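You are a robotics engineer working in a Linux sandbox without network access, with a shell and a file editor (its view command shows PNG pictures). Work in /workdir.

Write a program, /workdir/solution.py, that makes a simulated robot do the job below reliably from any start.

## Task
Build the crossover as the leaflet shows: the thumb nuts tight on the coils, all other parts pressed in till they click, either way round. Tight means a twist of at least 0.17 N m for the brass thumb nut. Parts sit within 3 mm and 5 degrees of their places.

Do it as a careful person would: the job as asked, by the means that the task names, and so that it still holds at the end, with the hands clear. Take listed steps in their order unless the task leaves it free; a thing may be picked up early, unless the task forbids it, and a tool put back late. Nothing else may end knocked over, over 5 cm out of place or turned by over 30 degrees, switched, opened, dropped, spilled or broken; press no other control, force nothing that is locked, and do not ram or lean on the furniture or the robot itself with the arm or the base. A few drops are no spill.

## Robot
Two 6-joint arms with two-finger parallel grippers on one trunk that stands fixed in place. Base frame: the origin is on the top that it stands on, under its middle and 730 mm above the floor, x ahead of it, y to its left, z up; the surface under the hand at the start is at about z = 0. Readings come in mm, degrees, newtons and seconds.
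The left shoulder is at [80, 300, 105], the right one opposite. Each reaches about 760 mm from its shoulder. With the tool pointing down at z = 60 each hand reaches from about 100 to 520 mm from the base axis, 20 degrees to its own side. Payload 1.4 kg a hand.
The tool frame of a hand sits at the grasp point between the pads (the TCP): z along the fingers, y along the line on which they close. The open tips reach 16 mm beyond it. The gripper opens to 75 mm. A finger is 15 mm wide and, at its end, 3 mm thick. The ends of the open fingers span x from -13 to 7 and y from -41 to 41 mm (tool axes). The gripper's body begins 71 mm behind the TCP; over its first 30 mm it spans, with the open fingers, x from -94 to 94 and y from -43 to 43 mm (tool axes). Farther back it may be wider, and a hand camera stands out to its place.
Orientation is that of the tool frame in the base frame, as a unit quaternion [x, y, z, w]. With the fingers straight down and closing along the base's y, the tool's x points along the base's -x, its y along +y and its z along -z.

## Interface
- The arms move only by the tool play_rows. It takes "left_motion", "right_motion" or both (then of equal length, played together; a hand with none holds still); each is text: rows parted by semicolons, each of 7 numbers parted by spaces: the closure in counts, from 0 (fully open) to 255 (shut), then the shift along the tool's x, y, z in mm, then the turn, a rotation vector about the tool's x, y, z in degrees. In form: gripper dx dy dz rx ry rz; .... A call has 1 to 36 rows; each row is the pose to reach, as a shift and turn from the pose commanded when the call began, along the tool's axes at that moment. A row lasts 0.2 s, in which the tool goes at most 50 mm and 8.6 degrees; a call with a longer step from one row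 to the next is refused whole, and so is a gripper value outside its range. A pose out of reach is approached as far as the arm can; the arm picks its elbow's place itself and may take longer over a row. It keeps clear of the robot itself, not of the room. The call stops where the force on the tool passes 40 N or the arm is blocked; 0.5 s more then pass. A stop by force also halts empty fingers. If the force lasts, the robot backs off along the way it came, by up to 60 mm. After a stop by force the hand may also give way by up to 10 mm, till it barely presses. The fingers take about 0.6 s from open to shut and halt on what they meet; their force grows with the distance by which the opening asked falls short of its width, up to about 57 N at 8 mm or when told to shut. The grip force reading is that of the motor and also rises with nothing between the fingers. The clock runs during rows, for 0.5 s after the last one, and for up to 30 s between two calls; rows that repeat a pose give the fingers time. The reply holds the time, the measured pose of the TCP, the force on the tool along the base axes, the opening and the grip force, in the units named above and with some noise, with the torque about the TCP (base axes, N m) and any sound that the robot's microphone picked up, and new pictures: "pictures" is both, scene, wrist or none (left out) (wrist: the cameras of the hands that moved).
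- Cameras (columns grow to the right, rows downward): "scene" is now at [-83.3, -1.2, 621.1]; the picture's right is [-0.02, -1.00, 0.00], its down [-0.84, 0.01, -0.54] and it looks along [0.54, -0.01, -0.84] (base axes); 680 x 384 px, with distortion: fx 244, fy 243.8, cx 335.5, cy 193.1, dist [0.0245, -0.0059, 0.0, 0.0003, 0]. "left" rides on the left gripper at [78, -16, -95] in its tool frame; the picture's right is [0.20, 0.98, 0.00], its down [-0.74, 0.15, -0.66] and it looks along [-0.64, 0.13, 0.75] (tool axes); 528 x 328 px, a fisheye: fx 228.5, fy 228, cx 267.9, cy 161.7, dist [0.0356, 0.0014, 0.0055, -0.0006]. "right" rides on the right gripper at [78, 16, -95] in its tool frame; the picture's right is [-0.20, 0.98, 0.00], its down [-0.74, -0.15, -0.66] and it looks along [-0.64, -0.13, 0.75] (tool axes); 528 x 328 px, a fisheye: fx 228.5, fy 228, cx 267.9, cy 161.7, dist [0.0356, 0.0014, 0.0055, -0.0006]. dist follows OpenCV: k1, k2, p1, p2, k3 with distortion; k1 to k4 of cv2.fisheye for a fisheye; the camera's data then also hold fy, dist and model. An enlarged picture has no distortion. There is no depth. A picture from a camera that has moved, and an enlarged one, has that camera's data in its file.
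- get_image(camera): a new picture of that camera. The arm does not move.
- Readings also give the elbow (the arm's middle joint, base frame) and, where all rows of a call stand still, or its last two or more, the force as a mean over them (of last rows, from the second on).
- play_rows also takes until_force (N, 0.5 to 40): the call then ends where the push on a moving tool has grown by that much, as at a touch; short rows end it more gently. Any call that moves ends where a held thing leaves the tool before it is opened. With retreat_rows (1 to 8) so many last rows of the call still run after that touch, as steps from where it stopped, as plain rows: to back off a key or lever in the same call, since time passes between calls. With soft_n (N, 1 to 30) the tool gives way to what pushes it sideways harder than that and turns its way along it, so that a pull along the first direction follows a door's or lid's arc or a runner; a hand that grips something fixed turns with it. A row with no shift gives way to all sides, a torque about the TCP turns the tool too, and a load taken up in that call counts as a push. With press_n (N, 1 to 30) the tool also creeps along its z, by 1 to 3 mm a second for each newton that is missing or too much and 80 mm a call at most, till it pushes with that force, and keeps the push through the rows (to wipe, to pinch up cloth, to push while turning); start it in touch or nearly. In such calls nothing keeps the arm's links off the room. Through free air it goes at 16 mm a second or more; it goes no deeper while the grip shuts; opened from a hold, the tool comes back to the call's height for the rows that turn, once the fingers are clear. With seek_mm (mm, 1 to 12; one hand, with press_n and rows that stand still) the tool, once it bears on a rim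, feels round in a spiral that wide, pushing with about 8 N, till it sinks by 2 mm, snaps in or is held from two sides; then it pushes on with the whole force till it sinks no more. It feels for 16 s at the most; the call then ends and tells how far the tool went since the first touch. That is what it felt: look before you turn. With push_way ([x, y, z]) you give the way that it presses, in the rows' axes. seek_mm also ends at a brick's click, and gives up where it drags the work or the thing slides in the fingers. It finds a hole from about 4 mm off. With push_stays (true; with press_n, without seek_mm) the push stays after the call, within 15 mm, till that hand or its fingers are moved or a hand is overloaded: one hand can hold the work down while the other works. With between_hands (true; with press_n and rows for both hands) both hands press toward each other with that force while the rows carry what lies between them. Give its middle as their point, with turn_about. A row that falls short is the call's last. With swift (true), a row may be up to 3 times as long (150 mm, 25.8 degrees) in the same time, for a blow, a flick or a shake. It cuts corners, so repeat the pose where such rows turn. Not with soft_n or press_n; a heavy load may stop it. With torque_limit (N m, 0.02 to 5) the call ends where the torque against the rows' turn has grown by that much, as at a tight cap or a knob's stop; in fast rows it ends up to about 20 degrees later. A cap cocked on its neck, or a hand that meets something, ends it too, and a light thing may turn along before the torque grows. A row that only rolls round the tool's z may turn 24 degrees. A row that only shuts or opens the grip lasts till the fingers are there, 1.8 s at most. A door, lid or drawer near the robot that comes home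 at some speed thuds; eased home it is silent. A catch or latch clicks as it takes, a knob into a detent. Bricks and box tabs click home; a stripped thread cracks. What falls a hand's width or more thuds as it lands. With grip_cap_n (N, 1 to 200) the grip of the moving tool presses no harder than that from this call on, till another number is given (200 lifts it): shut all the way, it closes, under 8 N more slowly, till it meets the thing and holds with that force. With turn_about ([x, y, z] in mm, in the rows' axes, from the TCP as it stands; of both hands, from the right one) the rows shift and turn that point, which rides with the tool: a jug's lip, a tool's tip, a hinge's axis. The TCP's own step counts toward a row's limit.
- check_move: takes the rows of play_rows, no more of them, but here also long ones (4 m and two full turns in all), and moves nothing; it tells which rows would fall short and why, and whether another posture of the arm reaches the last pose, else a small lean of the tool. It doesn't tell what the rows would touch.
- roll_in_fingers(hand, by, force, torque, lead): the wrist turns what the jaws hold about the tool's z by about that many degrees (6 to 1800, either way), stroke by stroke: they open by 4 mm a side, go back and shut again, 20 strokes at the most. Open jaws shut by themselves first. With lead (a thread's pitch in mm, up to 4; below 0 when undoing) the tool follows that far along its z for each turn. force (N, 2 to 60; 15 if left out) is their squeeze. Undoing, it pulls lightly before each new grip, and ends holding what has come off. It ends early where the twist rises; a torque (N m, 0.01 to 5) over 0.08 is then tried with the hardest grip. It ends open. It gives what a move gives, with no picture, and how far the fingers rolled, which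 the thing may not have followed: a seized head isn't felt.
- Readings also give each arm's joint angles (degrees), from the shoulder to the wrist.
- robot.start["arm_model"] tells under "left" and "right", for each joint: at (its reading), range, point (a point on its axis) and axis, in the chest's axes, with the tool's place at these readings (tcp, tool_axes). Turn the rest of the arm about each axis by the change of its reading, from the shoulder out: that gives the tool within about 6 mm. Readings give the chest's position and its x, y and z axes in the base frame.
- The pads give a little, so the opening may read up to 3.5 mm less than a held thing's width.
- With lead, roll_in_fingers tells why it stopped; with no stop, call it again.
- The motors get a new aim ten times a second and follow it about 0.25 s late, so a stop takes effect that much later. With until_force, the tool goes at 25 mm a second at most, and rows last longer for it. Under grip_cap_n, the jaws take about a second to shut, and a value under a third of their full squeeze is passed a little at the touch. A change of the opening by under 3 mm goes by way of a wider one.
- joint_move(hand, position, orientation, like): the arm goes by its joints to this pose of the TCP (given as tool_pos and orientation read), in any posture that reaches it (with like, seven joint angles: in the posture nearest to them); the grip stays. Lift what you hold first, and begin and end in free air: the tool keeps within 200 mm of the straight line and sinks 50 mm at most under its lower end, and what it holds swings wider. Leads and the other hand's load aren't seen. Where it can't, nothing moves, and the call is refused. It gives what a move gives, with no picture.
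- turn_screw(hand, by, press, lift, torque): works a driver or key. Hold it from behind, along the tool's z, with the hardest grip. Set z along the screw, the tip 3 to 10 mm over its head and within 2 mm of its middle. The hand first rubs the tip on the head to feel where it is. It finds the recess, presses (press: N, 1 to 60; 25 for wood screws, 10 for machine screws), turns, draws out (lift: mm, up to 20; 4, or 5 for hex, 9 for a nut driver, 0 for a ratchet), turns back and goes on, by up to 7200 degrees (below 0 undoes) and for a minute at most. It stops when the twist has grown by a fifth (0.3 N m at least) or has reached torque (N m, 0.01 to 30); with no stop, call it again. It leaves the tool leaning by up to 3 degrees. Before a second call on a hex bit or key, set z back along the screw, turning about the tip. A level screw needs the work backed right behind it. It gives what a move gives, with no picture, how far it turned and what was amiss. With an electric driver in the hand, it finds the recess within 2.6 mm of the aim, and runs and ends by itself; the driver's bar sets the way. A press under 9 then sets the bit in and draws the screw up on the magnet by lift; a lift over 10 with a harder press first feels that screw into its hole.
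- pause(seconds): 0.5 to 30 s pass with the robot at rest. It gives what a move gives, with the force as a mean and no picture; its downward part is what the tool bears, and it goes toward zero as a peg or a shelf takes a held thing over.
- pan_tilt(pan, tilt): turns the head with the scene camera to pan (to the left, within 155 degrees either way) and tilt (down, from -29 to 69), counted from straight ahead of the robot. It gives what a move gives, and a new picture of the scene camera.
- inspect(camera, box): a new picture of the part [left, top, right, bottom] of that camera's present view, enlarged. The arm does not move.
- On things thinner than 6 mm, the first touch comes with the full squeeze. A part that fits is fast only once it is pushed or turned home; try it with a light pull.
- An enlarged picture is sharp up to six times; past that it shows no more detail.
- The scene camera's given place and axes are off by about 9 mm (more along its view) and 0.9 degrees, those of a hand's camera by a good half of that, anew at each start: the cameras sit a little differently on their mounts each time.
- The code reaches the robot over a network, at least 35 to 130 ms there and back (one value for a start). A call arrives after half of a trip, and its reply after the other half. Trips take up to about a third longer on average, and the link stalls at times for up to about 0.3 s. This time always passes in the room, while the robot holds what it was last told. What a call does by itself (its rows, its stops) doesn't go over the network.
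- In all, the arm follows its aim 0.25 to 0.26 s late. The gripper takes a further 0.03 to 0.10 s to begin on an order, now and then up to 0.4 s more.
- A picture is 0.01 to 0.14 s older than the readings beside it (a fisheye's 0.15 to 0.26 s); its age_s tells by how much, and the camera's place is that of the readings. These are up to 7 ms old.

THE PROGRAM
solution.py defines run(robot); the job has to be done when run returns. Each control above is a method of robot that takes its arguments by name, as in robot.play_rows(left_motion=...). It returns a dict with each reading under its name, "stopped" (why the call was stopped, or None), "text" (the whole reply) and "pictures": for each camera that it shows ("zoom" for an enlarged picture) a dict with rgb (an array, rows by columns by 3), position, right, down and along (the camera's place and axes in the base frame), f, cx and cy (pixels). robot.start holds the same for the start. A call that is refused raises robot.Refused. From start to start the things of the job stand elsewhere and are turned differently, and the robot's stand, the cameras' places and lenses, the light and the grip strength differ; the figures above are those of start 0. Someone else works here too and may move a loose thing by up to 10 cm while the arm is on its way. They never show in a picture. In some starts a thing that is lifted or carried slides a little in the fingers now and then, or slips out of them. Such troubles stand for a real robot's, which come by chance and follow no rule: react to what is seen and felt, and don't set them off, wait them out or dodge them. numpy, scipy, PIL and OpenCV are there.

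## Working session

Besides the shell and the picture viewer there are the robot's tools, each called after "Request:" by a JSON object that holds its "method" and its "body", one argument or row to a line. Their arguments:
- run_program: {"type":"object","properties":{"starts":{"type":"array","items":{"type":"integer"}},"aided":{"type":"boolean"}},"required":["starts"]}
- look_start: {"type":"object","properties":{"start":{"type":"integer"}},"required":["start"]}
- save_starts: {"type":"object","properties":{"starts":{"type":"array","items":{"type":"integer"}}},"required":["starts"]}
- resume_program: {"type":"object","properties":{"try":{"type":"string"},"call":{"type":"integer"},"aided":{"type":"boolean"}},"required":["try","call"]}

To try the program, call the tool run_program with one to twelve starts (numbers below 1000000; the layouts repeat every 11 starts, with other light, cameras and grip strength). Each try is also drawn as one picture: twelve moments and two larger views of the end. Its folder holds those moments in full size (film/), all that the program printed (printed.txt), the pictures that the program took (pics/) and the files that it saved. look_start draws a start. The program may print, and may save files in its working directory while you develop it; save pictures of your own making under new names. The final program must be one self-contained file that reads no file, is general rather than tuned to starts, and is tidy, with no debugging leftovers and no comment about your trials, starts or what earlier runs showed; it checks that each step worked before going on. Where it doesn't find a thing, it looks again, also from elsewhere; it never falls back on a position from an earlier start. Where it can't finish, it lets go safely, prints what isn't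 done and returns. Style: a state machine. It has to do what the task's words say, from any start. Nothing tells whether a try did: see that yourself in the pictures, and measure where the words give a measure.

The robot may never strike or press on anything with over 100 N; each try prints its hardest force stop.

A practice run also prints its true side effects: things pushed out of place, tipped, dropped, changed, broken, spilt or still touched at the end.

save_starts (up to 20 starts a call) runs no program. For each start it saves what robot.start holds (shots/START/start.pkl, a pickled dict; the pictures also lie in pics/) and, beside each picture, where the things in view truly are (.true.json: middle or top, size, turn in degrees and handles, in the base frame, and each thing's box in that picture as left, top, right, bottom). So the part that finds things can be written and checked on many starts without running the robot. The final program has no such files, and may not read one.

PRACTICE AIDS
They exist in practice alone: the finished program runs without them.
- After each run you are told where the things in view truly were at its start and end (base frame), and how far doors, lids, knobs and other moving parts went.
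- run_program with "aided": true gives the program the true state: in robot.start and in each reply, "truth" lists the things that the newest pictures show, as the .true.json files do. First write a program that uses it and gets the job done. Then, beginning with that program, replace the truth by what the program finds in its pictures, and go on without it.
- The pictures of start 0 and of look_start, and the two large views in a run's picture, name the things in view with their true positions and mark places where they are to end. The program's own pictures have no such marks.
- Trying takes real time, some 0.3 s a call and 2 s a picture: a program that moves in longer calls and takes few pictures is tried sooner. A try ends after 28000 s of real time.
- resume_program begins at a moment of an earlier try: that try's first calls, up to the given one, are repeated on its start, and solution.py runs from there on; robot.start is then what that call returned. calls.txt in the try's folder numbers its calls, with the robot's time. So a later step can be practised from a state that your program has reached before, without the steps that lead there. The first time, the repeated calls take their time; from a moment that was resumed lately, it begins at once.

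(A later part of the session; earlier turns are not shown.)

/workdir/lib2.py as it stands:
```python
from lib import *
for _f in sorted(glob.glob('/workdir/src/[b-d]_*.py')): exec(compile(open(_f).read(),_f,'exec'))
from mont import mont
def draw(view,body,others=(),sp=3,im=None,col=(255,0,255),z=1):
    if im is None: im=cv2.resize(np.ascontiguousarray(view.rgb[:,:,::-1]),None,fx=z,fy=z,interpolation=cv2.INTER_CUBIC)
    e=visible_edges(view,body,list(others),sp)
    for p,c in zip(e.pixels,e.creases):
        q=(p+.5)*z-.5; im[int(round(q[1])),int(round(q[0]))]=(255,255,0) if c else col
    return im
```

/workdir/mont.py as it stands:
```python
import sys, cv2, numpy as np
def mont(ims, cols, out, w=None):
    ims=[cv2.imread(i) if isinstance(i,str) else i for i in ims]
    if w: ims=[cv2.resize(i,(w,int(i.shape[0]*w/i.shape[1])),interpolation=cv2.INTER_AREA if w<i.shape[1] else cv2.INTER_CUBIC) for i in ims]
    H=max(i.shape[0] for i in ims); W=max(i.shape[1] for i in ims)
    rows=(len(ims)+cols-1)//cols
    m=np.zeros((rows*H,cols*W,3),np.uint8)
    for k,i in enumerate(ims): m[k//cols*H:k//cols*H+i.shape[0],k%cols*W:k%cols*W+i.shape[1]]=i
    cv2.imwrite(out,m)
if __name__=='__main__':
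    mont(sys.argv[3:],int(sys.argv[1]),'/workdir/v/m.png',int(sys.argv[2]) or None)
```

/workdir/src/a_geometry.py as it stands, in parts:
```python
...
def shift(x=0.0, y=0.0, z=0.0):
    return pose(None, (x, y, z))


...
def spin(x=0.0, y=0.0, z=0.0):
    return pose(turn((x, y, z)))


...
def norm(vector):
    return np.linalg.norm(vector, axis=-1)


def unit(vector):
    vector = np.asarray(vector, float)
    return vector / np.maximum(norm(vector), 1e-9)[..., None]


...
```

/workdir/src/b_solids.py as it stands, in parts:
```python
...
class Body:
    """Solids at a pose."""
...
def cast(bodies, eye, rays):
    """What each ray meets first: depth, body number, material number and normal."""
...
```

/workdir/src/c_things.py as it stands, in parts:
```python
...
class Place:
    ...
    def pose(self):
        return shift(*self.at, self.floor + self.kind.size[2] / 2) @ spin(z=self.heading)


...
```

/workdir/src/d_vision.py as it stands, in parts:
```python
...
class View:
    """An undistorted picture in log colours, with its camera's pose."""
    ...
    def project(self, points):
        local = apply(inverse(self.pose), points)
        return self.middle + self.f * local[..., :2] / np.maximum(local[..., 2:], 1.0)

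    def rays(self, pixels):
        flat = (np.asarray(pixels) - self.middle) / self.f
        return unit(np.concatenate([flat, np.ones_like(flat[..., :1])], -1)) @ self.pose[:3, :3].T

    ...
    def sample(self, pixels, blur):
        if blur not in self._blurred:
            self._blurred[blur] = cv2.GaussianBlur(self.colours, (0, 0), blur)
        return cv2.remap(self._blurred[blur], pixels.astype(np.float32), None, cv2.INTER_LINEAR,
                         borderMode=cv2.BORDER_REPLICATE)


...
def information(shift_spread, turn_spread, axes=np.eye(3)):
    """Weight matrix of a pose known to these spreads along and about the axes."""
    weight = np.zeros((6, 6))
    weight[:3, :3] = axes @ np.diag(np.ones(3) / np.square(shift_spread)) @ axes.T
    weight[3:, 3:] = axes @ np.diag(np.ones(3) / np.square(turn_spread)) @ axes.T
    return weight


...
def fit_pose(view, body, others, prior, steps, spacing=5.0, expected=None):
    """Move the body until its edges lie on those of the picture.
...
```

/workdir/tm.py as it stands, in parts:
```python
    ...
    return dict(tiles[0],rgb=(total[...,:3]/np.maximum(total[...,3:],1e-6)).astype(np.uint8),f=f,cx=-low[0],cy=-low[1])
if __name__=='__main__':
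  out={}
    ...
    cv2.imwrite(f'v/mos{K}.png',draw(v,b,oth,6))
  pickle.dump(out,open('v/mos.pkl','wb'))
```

View /workdir/v/m.png

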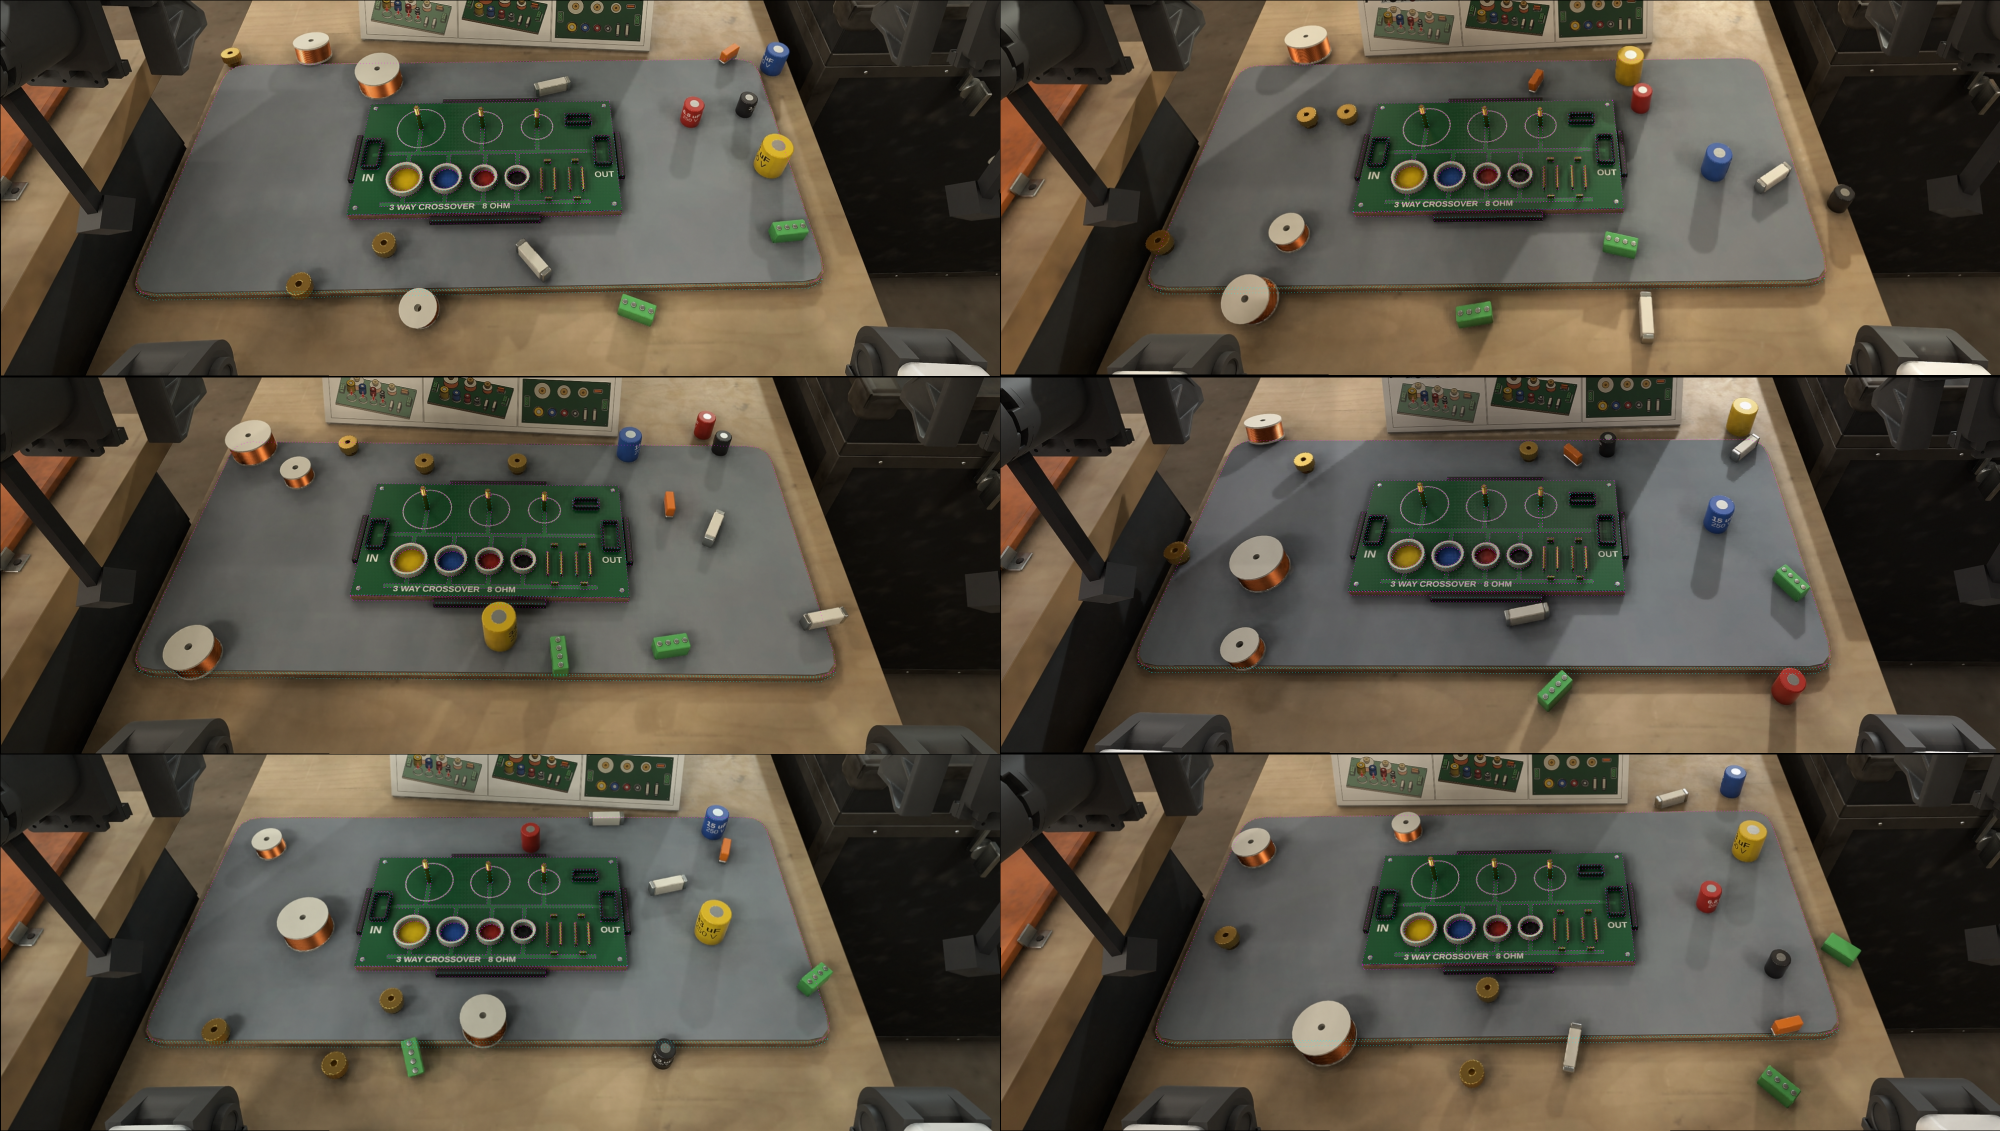

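```bash
cd /workdir && cat > pal.py <<'E'
from lib2 import *
M=pickle.load(open('v/mos.pkl','rb'))
def kind_of(name):
    key=name.replace(' copper','').replace('brass ','').replace('ceramic ','').replace('green ','').replace('orange blade ','').replace(' can ',' ')
    return next((k for k in KINDS if k.name==key),None)
def true_pose(t):
    k=kind_of(t['name']); yaw=t['yaw']+(90 if t['size'][1]>t['size'][0] else 0)
    return k,shift(*(np.array(t['centre'])-[357,65,23]))@spin(z=yaw)
if __name__=='__main__':
  acc={m:[] for m in MATERIALS}; ims=[]
  for K,d in M.items():
    v=View(d['pic'],d['pose']); oth=[Body(BOARD,np.eye(4)),Body(GROUND,np.eye(4))]; bodies=[]
    for t in d['truth']:
        if 'board' in t['name'] or t['tilt']>3: continue
        k,P=true_pose(t); f=fit_pose(v,Body(k.solids,P),oth,information((4,4,.1),(.1,.1,4)),(1.5,1),3); bodies.append(Body(k.solids,f.pose))
        if K in (11,15):
            c=v.project(P[:3,3]).astype(int); print(K,k.name,round(f.support,2),f.pose[:3,3]-P[:3,3])
            im=draw(v,bodies[-1],oth,1.5,z=3); ims.append(np.pad(im,((210,210),(210,210),(0,0)))[3*c[1]+30:3*c[1]+390,3*c[0]+30:3*c[0]+390])
    g=np.stack(np.meshgrid(np.arange(0,v.size[0],3),np.arange(0,v.size[1],3)),-1); R=v.rays(g.reshape(-1,2))
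    dep,own,mat,nor=cast(bodies+oth,v.eye,R); pts=v.eye+R*dep[:,None]; col=v.sample(g,1.0).reshape(-1,3)
    ok=(np.abs(pts[:,1])<375)&(np.abs(pts[:,0])<215)
    mat2=mat.reshape(g.shape[:2]); pure=(ndimage.minimum_filter(mat2,3)==ndimage.maximum_filter(mat2,3)).ravel()
    ref=np.median(col[ok&(mat==0)],0); print(K,'mat',np.exp(ref)-10)
    col=col-ref+COLOURS[0]
    for i,m in enumerate(MATERIALS):
        sel=ok&(mat==i)&pure&((own<len(bodies))|(m in('mat','wood','board'))); 
        if sel.any(): acc[m].append(col[sel][::max(1,sel.sum()//500)])
  for m,a in acc.items():
    if not a: continue
    a=np.vstack(a); l=a.mean(1); h=a-l[:,None]; hm=np.median(h,0); u=unit(hm); w=np.cross(u,unit([1,1,1.]))
    print(m,(np.exp(hm+np.median(l))-10).round(),'light',np.percentile(l-np.median(l),[3,16,84,97]),'sat',norm(hm).round(2),np.percentile((h-hm)@u,[3,16,84,97]),'side',np.percentile((h-hm)@w,[3,16,84,97]))
  mont(ims,8,'v/m.png',250)
E
python pal.py
```

```text
11 large coil 0.94 [1.12 0.89 0.01]
11 medium coil 0.95 [0.4  0.8  0.02]
11 small coil 0.93 [0.43 1.16 0.02]
11 thumb nut 0.85 [ 0.42  0.67 -0.01]
11 thumb nut 0.73 [-0.06 -0.26 -0.  ]
11 thumb nut 0.85 [ 0.06  0.08 -0.01]
11 resistor 0.86 [ 0.05 -0.76 -0.01]
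11 resistor 0.83 [ 0.3  -1.04  0.  ]
11 terminal block 0.93 [1.04 0.38 0.02]
11 terminal block 0.91 [ 1.38 -1.41  0.02]
11 fuse 0.82 [ 0.39 -1.55 -0.04]
11 yellow capacitor 0.94 [ 0.35 -0.59 -0.  ]
11 blue capacitor 0.9 [ 1.05 -1.17  0.01]
11 red capacitor 0.9 [ 0.97 -1.02  0.03]
11 black capacitor 0.96 [ 0.53 -0.48  0.02]
11 mat [ 94.06  97.79 100.29]Traceback (most recent call last):
  File "/workdir/pal.py", line 14, in <module>
    if 'board' in t['name'] or t['tilt']>3: continue
                               ~^^^^^^^^
KeyError: 'tilt'
```

View /workdir/v/m.png

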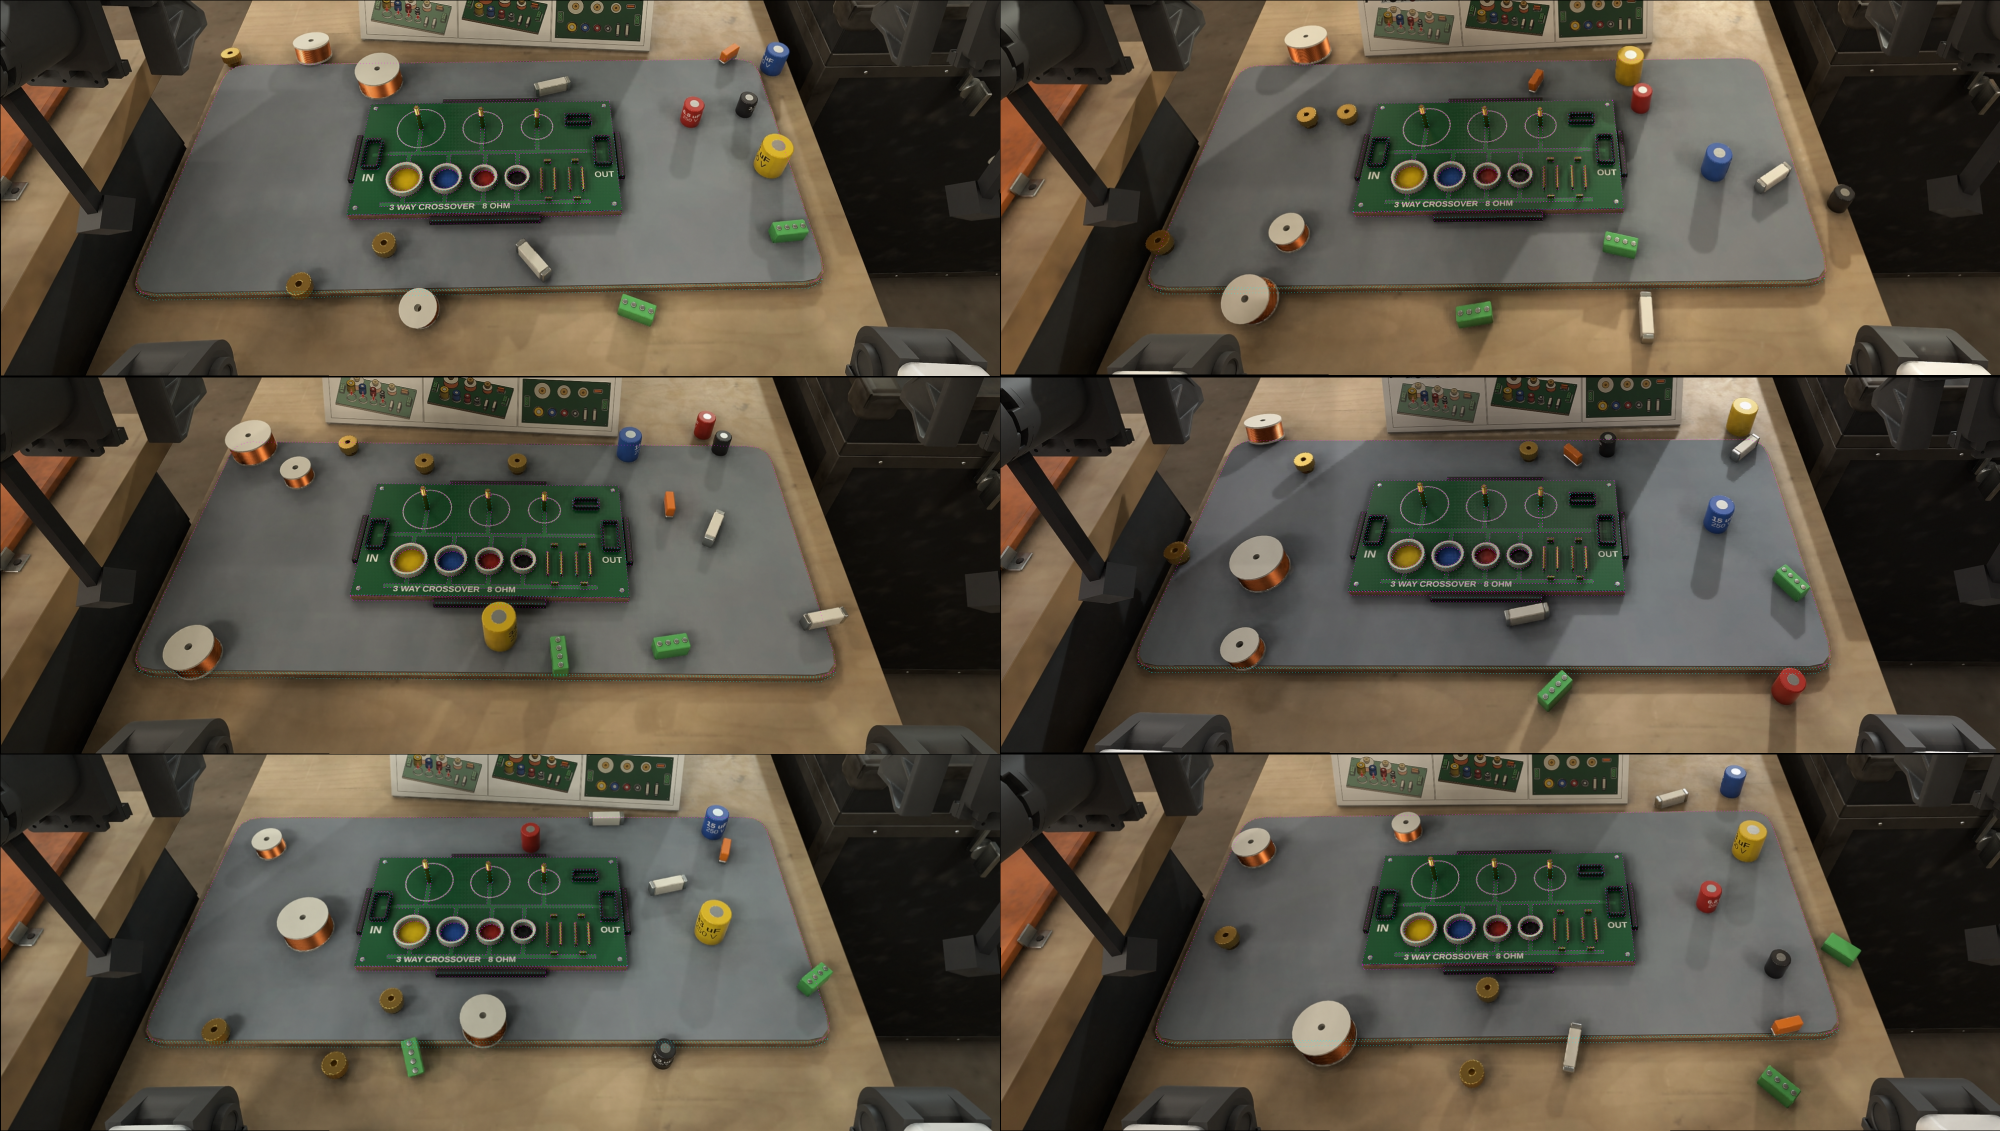

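```bash
cd /workdir && sed -i "s/if 'board' in t\['name'\] or t\['tilt'\]>3: continue/if 'tilt' not in t: print(K,t); continue\n        if 'board' in t['name'] or t['tilt']>3: continue/; s/if K in (11,15)/if K in (15,)/; s/; print(K,k.name,round(f.support,2),f.pose\[:3,3\]-P\[:3,3\])//" pal.py && python pal.py
```

```text
11 mat [ 94.06  97.79 100.29]
12 {'name': 'cable reeler crank', 'centre': [306.0, 680.0, 312.0], 'handles': [[438.0, 680.0, 385.0]], 'moves': 'turns', 'axis': [-1.0, 0.0, 0.0], 'pivot': [300.0, 680.0, 310.0], 'now': 0.0, 'shut_open': [0.0, 360.0]}
12 mat [104.61 104.85 100.15]
13 {'name': 'cable reeler crank', 'centre': [306.0, 680.0, 312.0], 'handles': [[438.0, 680.0, 385.0]], 'moves': 'turns', 'axis': [-1.0, 0.0, 0.0], 'pivot': [300.0, 680.0, 310.0], 'now': 0.0, 'shut_open': [0.0, 360.0]}
13 mat [100.02  98.05  92.2 ]
14 {'name': 'cable reeler crank', 'centre': [306.0, 680.0, 312.0], 'handles': [[438.0, 680.0, 385.0]], 'moves': 'turns', 'axis': [-1.0, 0.0, 0.0], 'pivot': [300.0, 680.0, 310.0], 'now': 0.0, 'shut_open': [0.0, 360.0]}
14 mat [100.08  99.83  94.21]
15 mat [93.38 94.57 95.48]
16 {'name': 'cable reeler crank', 'centre': [306.0, 680.0, 312.0], 'handles': [[438.0, 680.0, 385.0]], 'moves': 'turns', 'axis': [-1.0, 0.0, 0.0], 'pivot': [300.0, 680.0, 310.0], 'now': 0.0, 'shut_open': [0.0, 360.0]}
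16 mat [103.09 107.34 105.71]
17 {'name': 'cable reeler crank', 'centre': [306.0, 680.0, 312.0], 'handles': [[438.0, 680.0, 385.0]], 'moves': 'turns', 'axis': [-1.0, 0.0, 0.0], 'pivot': [300.0, 680.0, 310.0], 'now': 0.0, 'shut_open': [0.0, 360.0]}
17 mat [99.36 99.2  96.49]
18 mat [91.57 91.09 87.67]
19 mat [93.4  93.99 93.11]
20 {'name': 'cable reeler crank', 'centre': [306.0, 680.0, 312.0], 'handles': [[438.0, 680.0, 385.0]], 'moves': 'turns', 'axis': [-1.0, 0.0, 0.0], 'pivot': [300.0, 680.0, 310.0], 'now': 0.0, 'shut_open': [0.0, 360.0]}
20 mat [90.23 90.75 94.29]
21 {'name': 'cable reeler crank', 'centre': [306.0, 680.0, 312.0], 'handles': [[438.0, 680.0, 385.0]], 'moves': 'turns', 'axis': [-1.0, 0.0, 0.0], 'pivot': [300.0, 680.0, 310.0], 'now': 0.0, 'shut_open': [0.0, 360.0]}
21 mat [ 94.82  99.82 102.06]
mat [113. 117. 125.] light [-0.42 -0.18  0.16  0.23] sat 0.07 [-0.02 -0.01  0.01  0.02] side [-0.01 -0.01  0.01  0.01]
wood [134. 113.  90.] light [-0.64 -0.33  0.28  0.4 ] sat 0.26 [-0.2  -0.03  0.02  0.12] side [-0.01 -0.01  0.01  0.03]
board [39. 79. 55.] light [-0.41 -0.17  0.16  0.36] sat 0.42 [-0.21 -0.12  0.09  0.17] side [-0.04 -0.02  0.02  0.04]
white [203. 198. 190.] light [-0.45 -0.13  0.1   0.25] sat 0.04 [-0.02 -0.01  0.01  0.03] side [-0.01 -0.    0.    0.01]
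black [37. 36. 36.] light [-0.48 -0.22  0.45  0.69] sat 0.02 [-0.03 -0.02  0.04  0.07] side [-0.22 -0.1   0.05  0.07]
brass [113.  87.  40.] light [-0.5  -0.35  0.17  0.69] sat 0.65 [-0.16 -0.06  0.04  0.25] side [-0.03 -0.01  0.01  0.03]
copper [118.  61.  28.] light [-0.55 -0.34  0.53  0.85] sat 0.86 [-0.14 -0.04  0.05  0.1 ] side [-0.03 -0.02  0.01  0.02]
steel [123. 125. 127.] light [-0.52 -0.37  0.48  0.8 ] sat 0.02 [-0.07 -0.05  0.04  0.05] side [-0.02 -0.01  0.01  0.02]
green [ 71. 136.  75.] light [-0.39 -0.28  0.25  0.36] sat 0.46 [-0.07 -0.02  0.02  0.04] side [-0.03 -0.02  0.05  0.15]
orange [221. 116.  41.] light [-0.57 -0.35  0.1   0.25] sat 1.07 [-0.42 -0.22  0.09  0.18] side [-0.05 -0.03  0.06  0.09]
yellow [161. 131.  31.] light [-0.48 -0.24  0.35  0.63] sat 1.09 [-0.51 -0.16  0.12  0.23] side [-0.04 -0.02  0.02  0.04]
blue [ 44.  68. 125.] light [-0.3  -0.17  0.47  0.67] sat 0.65 [-0.36 -0.18  0.1   0.15] side [-0.04 -0.03  0.03  0.05]
red [127.  38.  33.] light [-0.5  -0.21  0.48  0.82] sat 0.9 [-0.49 -0.21  0.08  0.13] side [-0.1  -0.05  0.05  0.06]
```

```bash
cd /workdir && python -c "
import pickle
for f in ('fingerP','fingerP2'):
    P=pickle.load(open(f'v/{f}.pkl','rb')); print(P if isinstance(P,dict) else P[0] if isinstance(P[0],dict) else type(P))
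"; cat runs/019_start22/log.txt | tail -14; python - <<'E'
import sys; sys.path.insert(0,'/workdir')
from lib2 import *
ims=[]
for K in (11,14,17):
    L=pickle.load(open(f'runs/020_start{K}/log.pkl','rb'))
    for e in L[11:13]: ims.append(e[2]['pictures']['zoom']['rgb'][:,:,::-1])
L=pickle.load(open('runs/005_start3/log.pkl','rb'))
ims+=[e[2]['pictures']['zoom']['rgb'][:,:,::-1] for e in L if e[0]=='inspect'][:2]
mont([np.ascontiguousarray(i) for i in ims],4,'v/m.png',400)
E
```

```text
{'t0': 3.9078632088341103, 't1': 2.538585638718501, 't2': 6.3692549592860095, 't3': 13.207785011340022, 'b0': -2.0868369217833167, 'b1': -7.601730129483634, 'b2': -29.823312348290425, 'b3': -44.0, 'f0': 3.6056249985143225, 'gap': -0.12678402006348605, 'lean': 1.4237898762048122, 'z2': -11.0}
{'t0': 0.2699387252151897, 't1': 2.828658705517335, 't2': 6.879257807423352, 't3': 13.537403135573454, 'b0': 1.384140330465324, 'b1': -5.7859510413816695, 'b2': -29.488947396948536, 'b3': -41.2626437007754, 'f0': 1.282862926669627, 'gap': 0.08087459717507509, 'lean': 1.395556995494131, 'z2': -12.935486619175139, 'l0x': 0.7566991139110119, 'l0y': -4.1823667219111496, 'l0z': 7.273680865398581, 'r0x': 3.4532233275779687, 'r0y': -0.11353621765989412, 'r0z': -2.803508151833321, 'l1x': 2.100560156256065, 'l1y': -0.2471318376931651, 'l1z': 3.2214223801414885, 'r1x': -5.115756811059332, 'r1y': 1.1418676170389515, 'r1z': -0.01116542377004065, 'l2x': -1.3553449471138488, 'l2y': 2.172810269953534, 'l2z': 1.3105158963804473, 'r2x': 7.4327562548321815, 'r2y': -1.1476268390153177, 'r2z': -0.39624670170761}
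slow [-0.81 -1.78  3.33 -2.13  0.04 -0.59] [ 0.53 -7.49 -3.4 ] [-1.  1. -1.  1.  0. -1.]
40 [ 250.8 -149.2   40.9] [-0.02  0.13 -0.37  0.2  -0.11 -0.15] [0.62, 0.08, 0.3] [0.0, 0.03, 0.02]
30 [ 249.7 -149.7   31.7] [ 0.04 -0.19 -0.21  0.36 -0.11 -0.09] [0.24, 0.09, 0.13] [-0.02, 0.02, 0.03]
27 [ 249.9 -149.8   28.6] [ 0.   -0.17 -0.21  0.34 -0.11 -0.13] [0.38, 0.34, 0.41] [-0.01, 0.0, 0.0]
24 [ 250.2 -149.6   27.1] [ 0.02 -0.33 -0.41  0.6  -0.07 -0.12] [0.08, -0.13, 2.42] [0.05, 0.0, 0.02]
21 [ 250.3 -149.2   27. ] [ 0.07 -0.54 -0.9   1.29 -0.07 -0.07] [0.61, 0.06, 4.94] [0.01, 0.02, 0.01]
18 [ 250.3 -149.2   26.9] [ 0.07 -0.81 -1.3   1.97 -0.07 -0.07] [0.86, 0.4, 7.51] [0.0, 0.05, -0.01]
12 [ 250.3 -149.2   26.6] [ 0.07 -1.39 -2.07  3.32 -0.07 -0.07] [1.12, 0.63, 11.92] [0.05, -0.03, 0.02]
6 [ 250.5 -149.4   26.2] [ 0.01 -1.98 -2.81  4.64 -0.07 -0.12] [0.88, 0.68, 16.44] [0.02, -0.02, 0.0]
0 [ 250.3 -149.3   25.9] [ 0.03 -2.87 -3.27  5.75 -0.11 -0.1 ] [0.7, 0.79, 20.4] [0.04, -0.07, -0.01]
-6 [ 250.2 -149.5   25.3] [ 0.01 -3.9  -3.54  6.68 -0.11 -0.12] [-0.28, 0.48, 24.86] [0.03, 0.0, -0.03]
6 [ 250.1 -149.6   26.2] [ 0.01 -2.65 -2.16  4.04 -0.11 -0.12] [-0.91, -0.52, 15.65] [0.02, -0.07, 0.01]
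18 [ 250.4 -149.8   26.7] [-0.06 -1.44 -0.66  1.33 -0.11 -0.19] [-0.95, -0.6, 6.18] [0.07, -0.09, -0.03]
30 [ 249.1 -151.2   30.6] [-0.16 -0.29  0.19  0.17 -0.14 -0.15] [-0.47, -0.45, -0.41] [-0.01, -0.01, 0.0]
```

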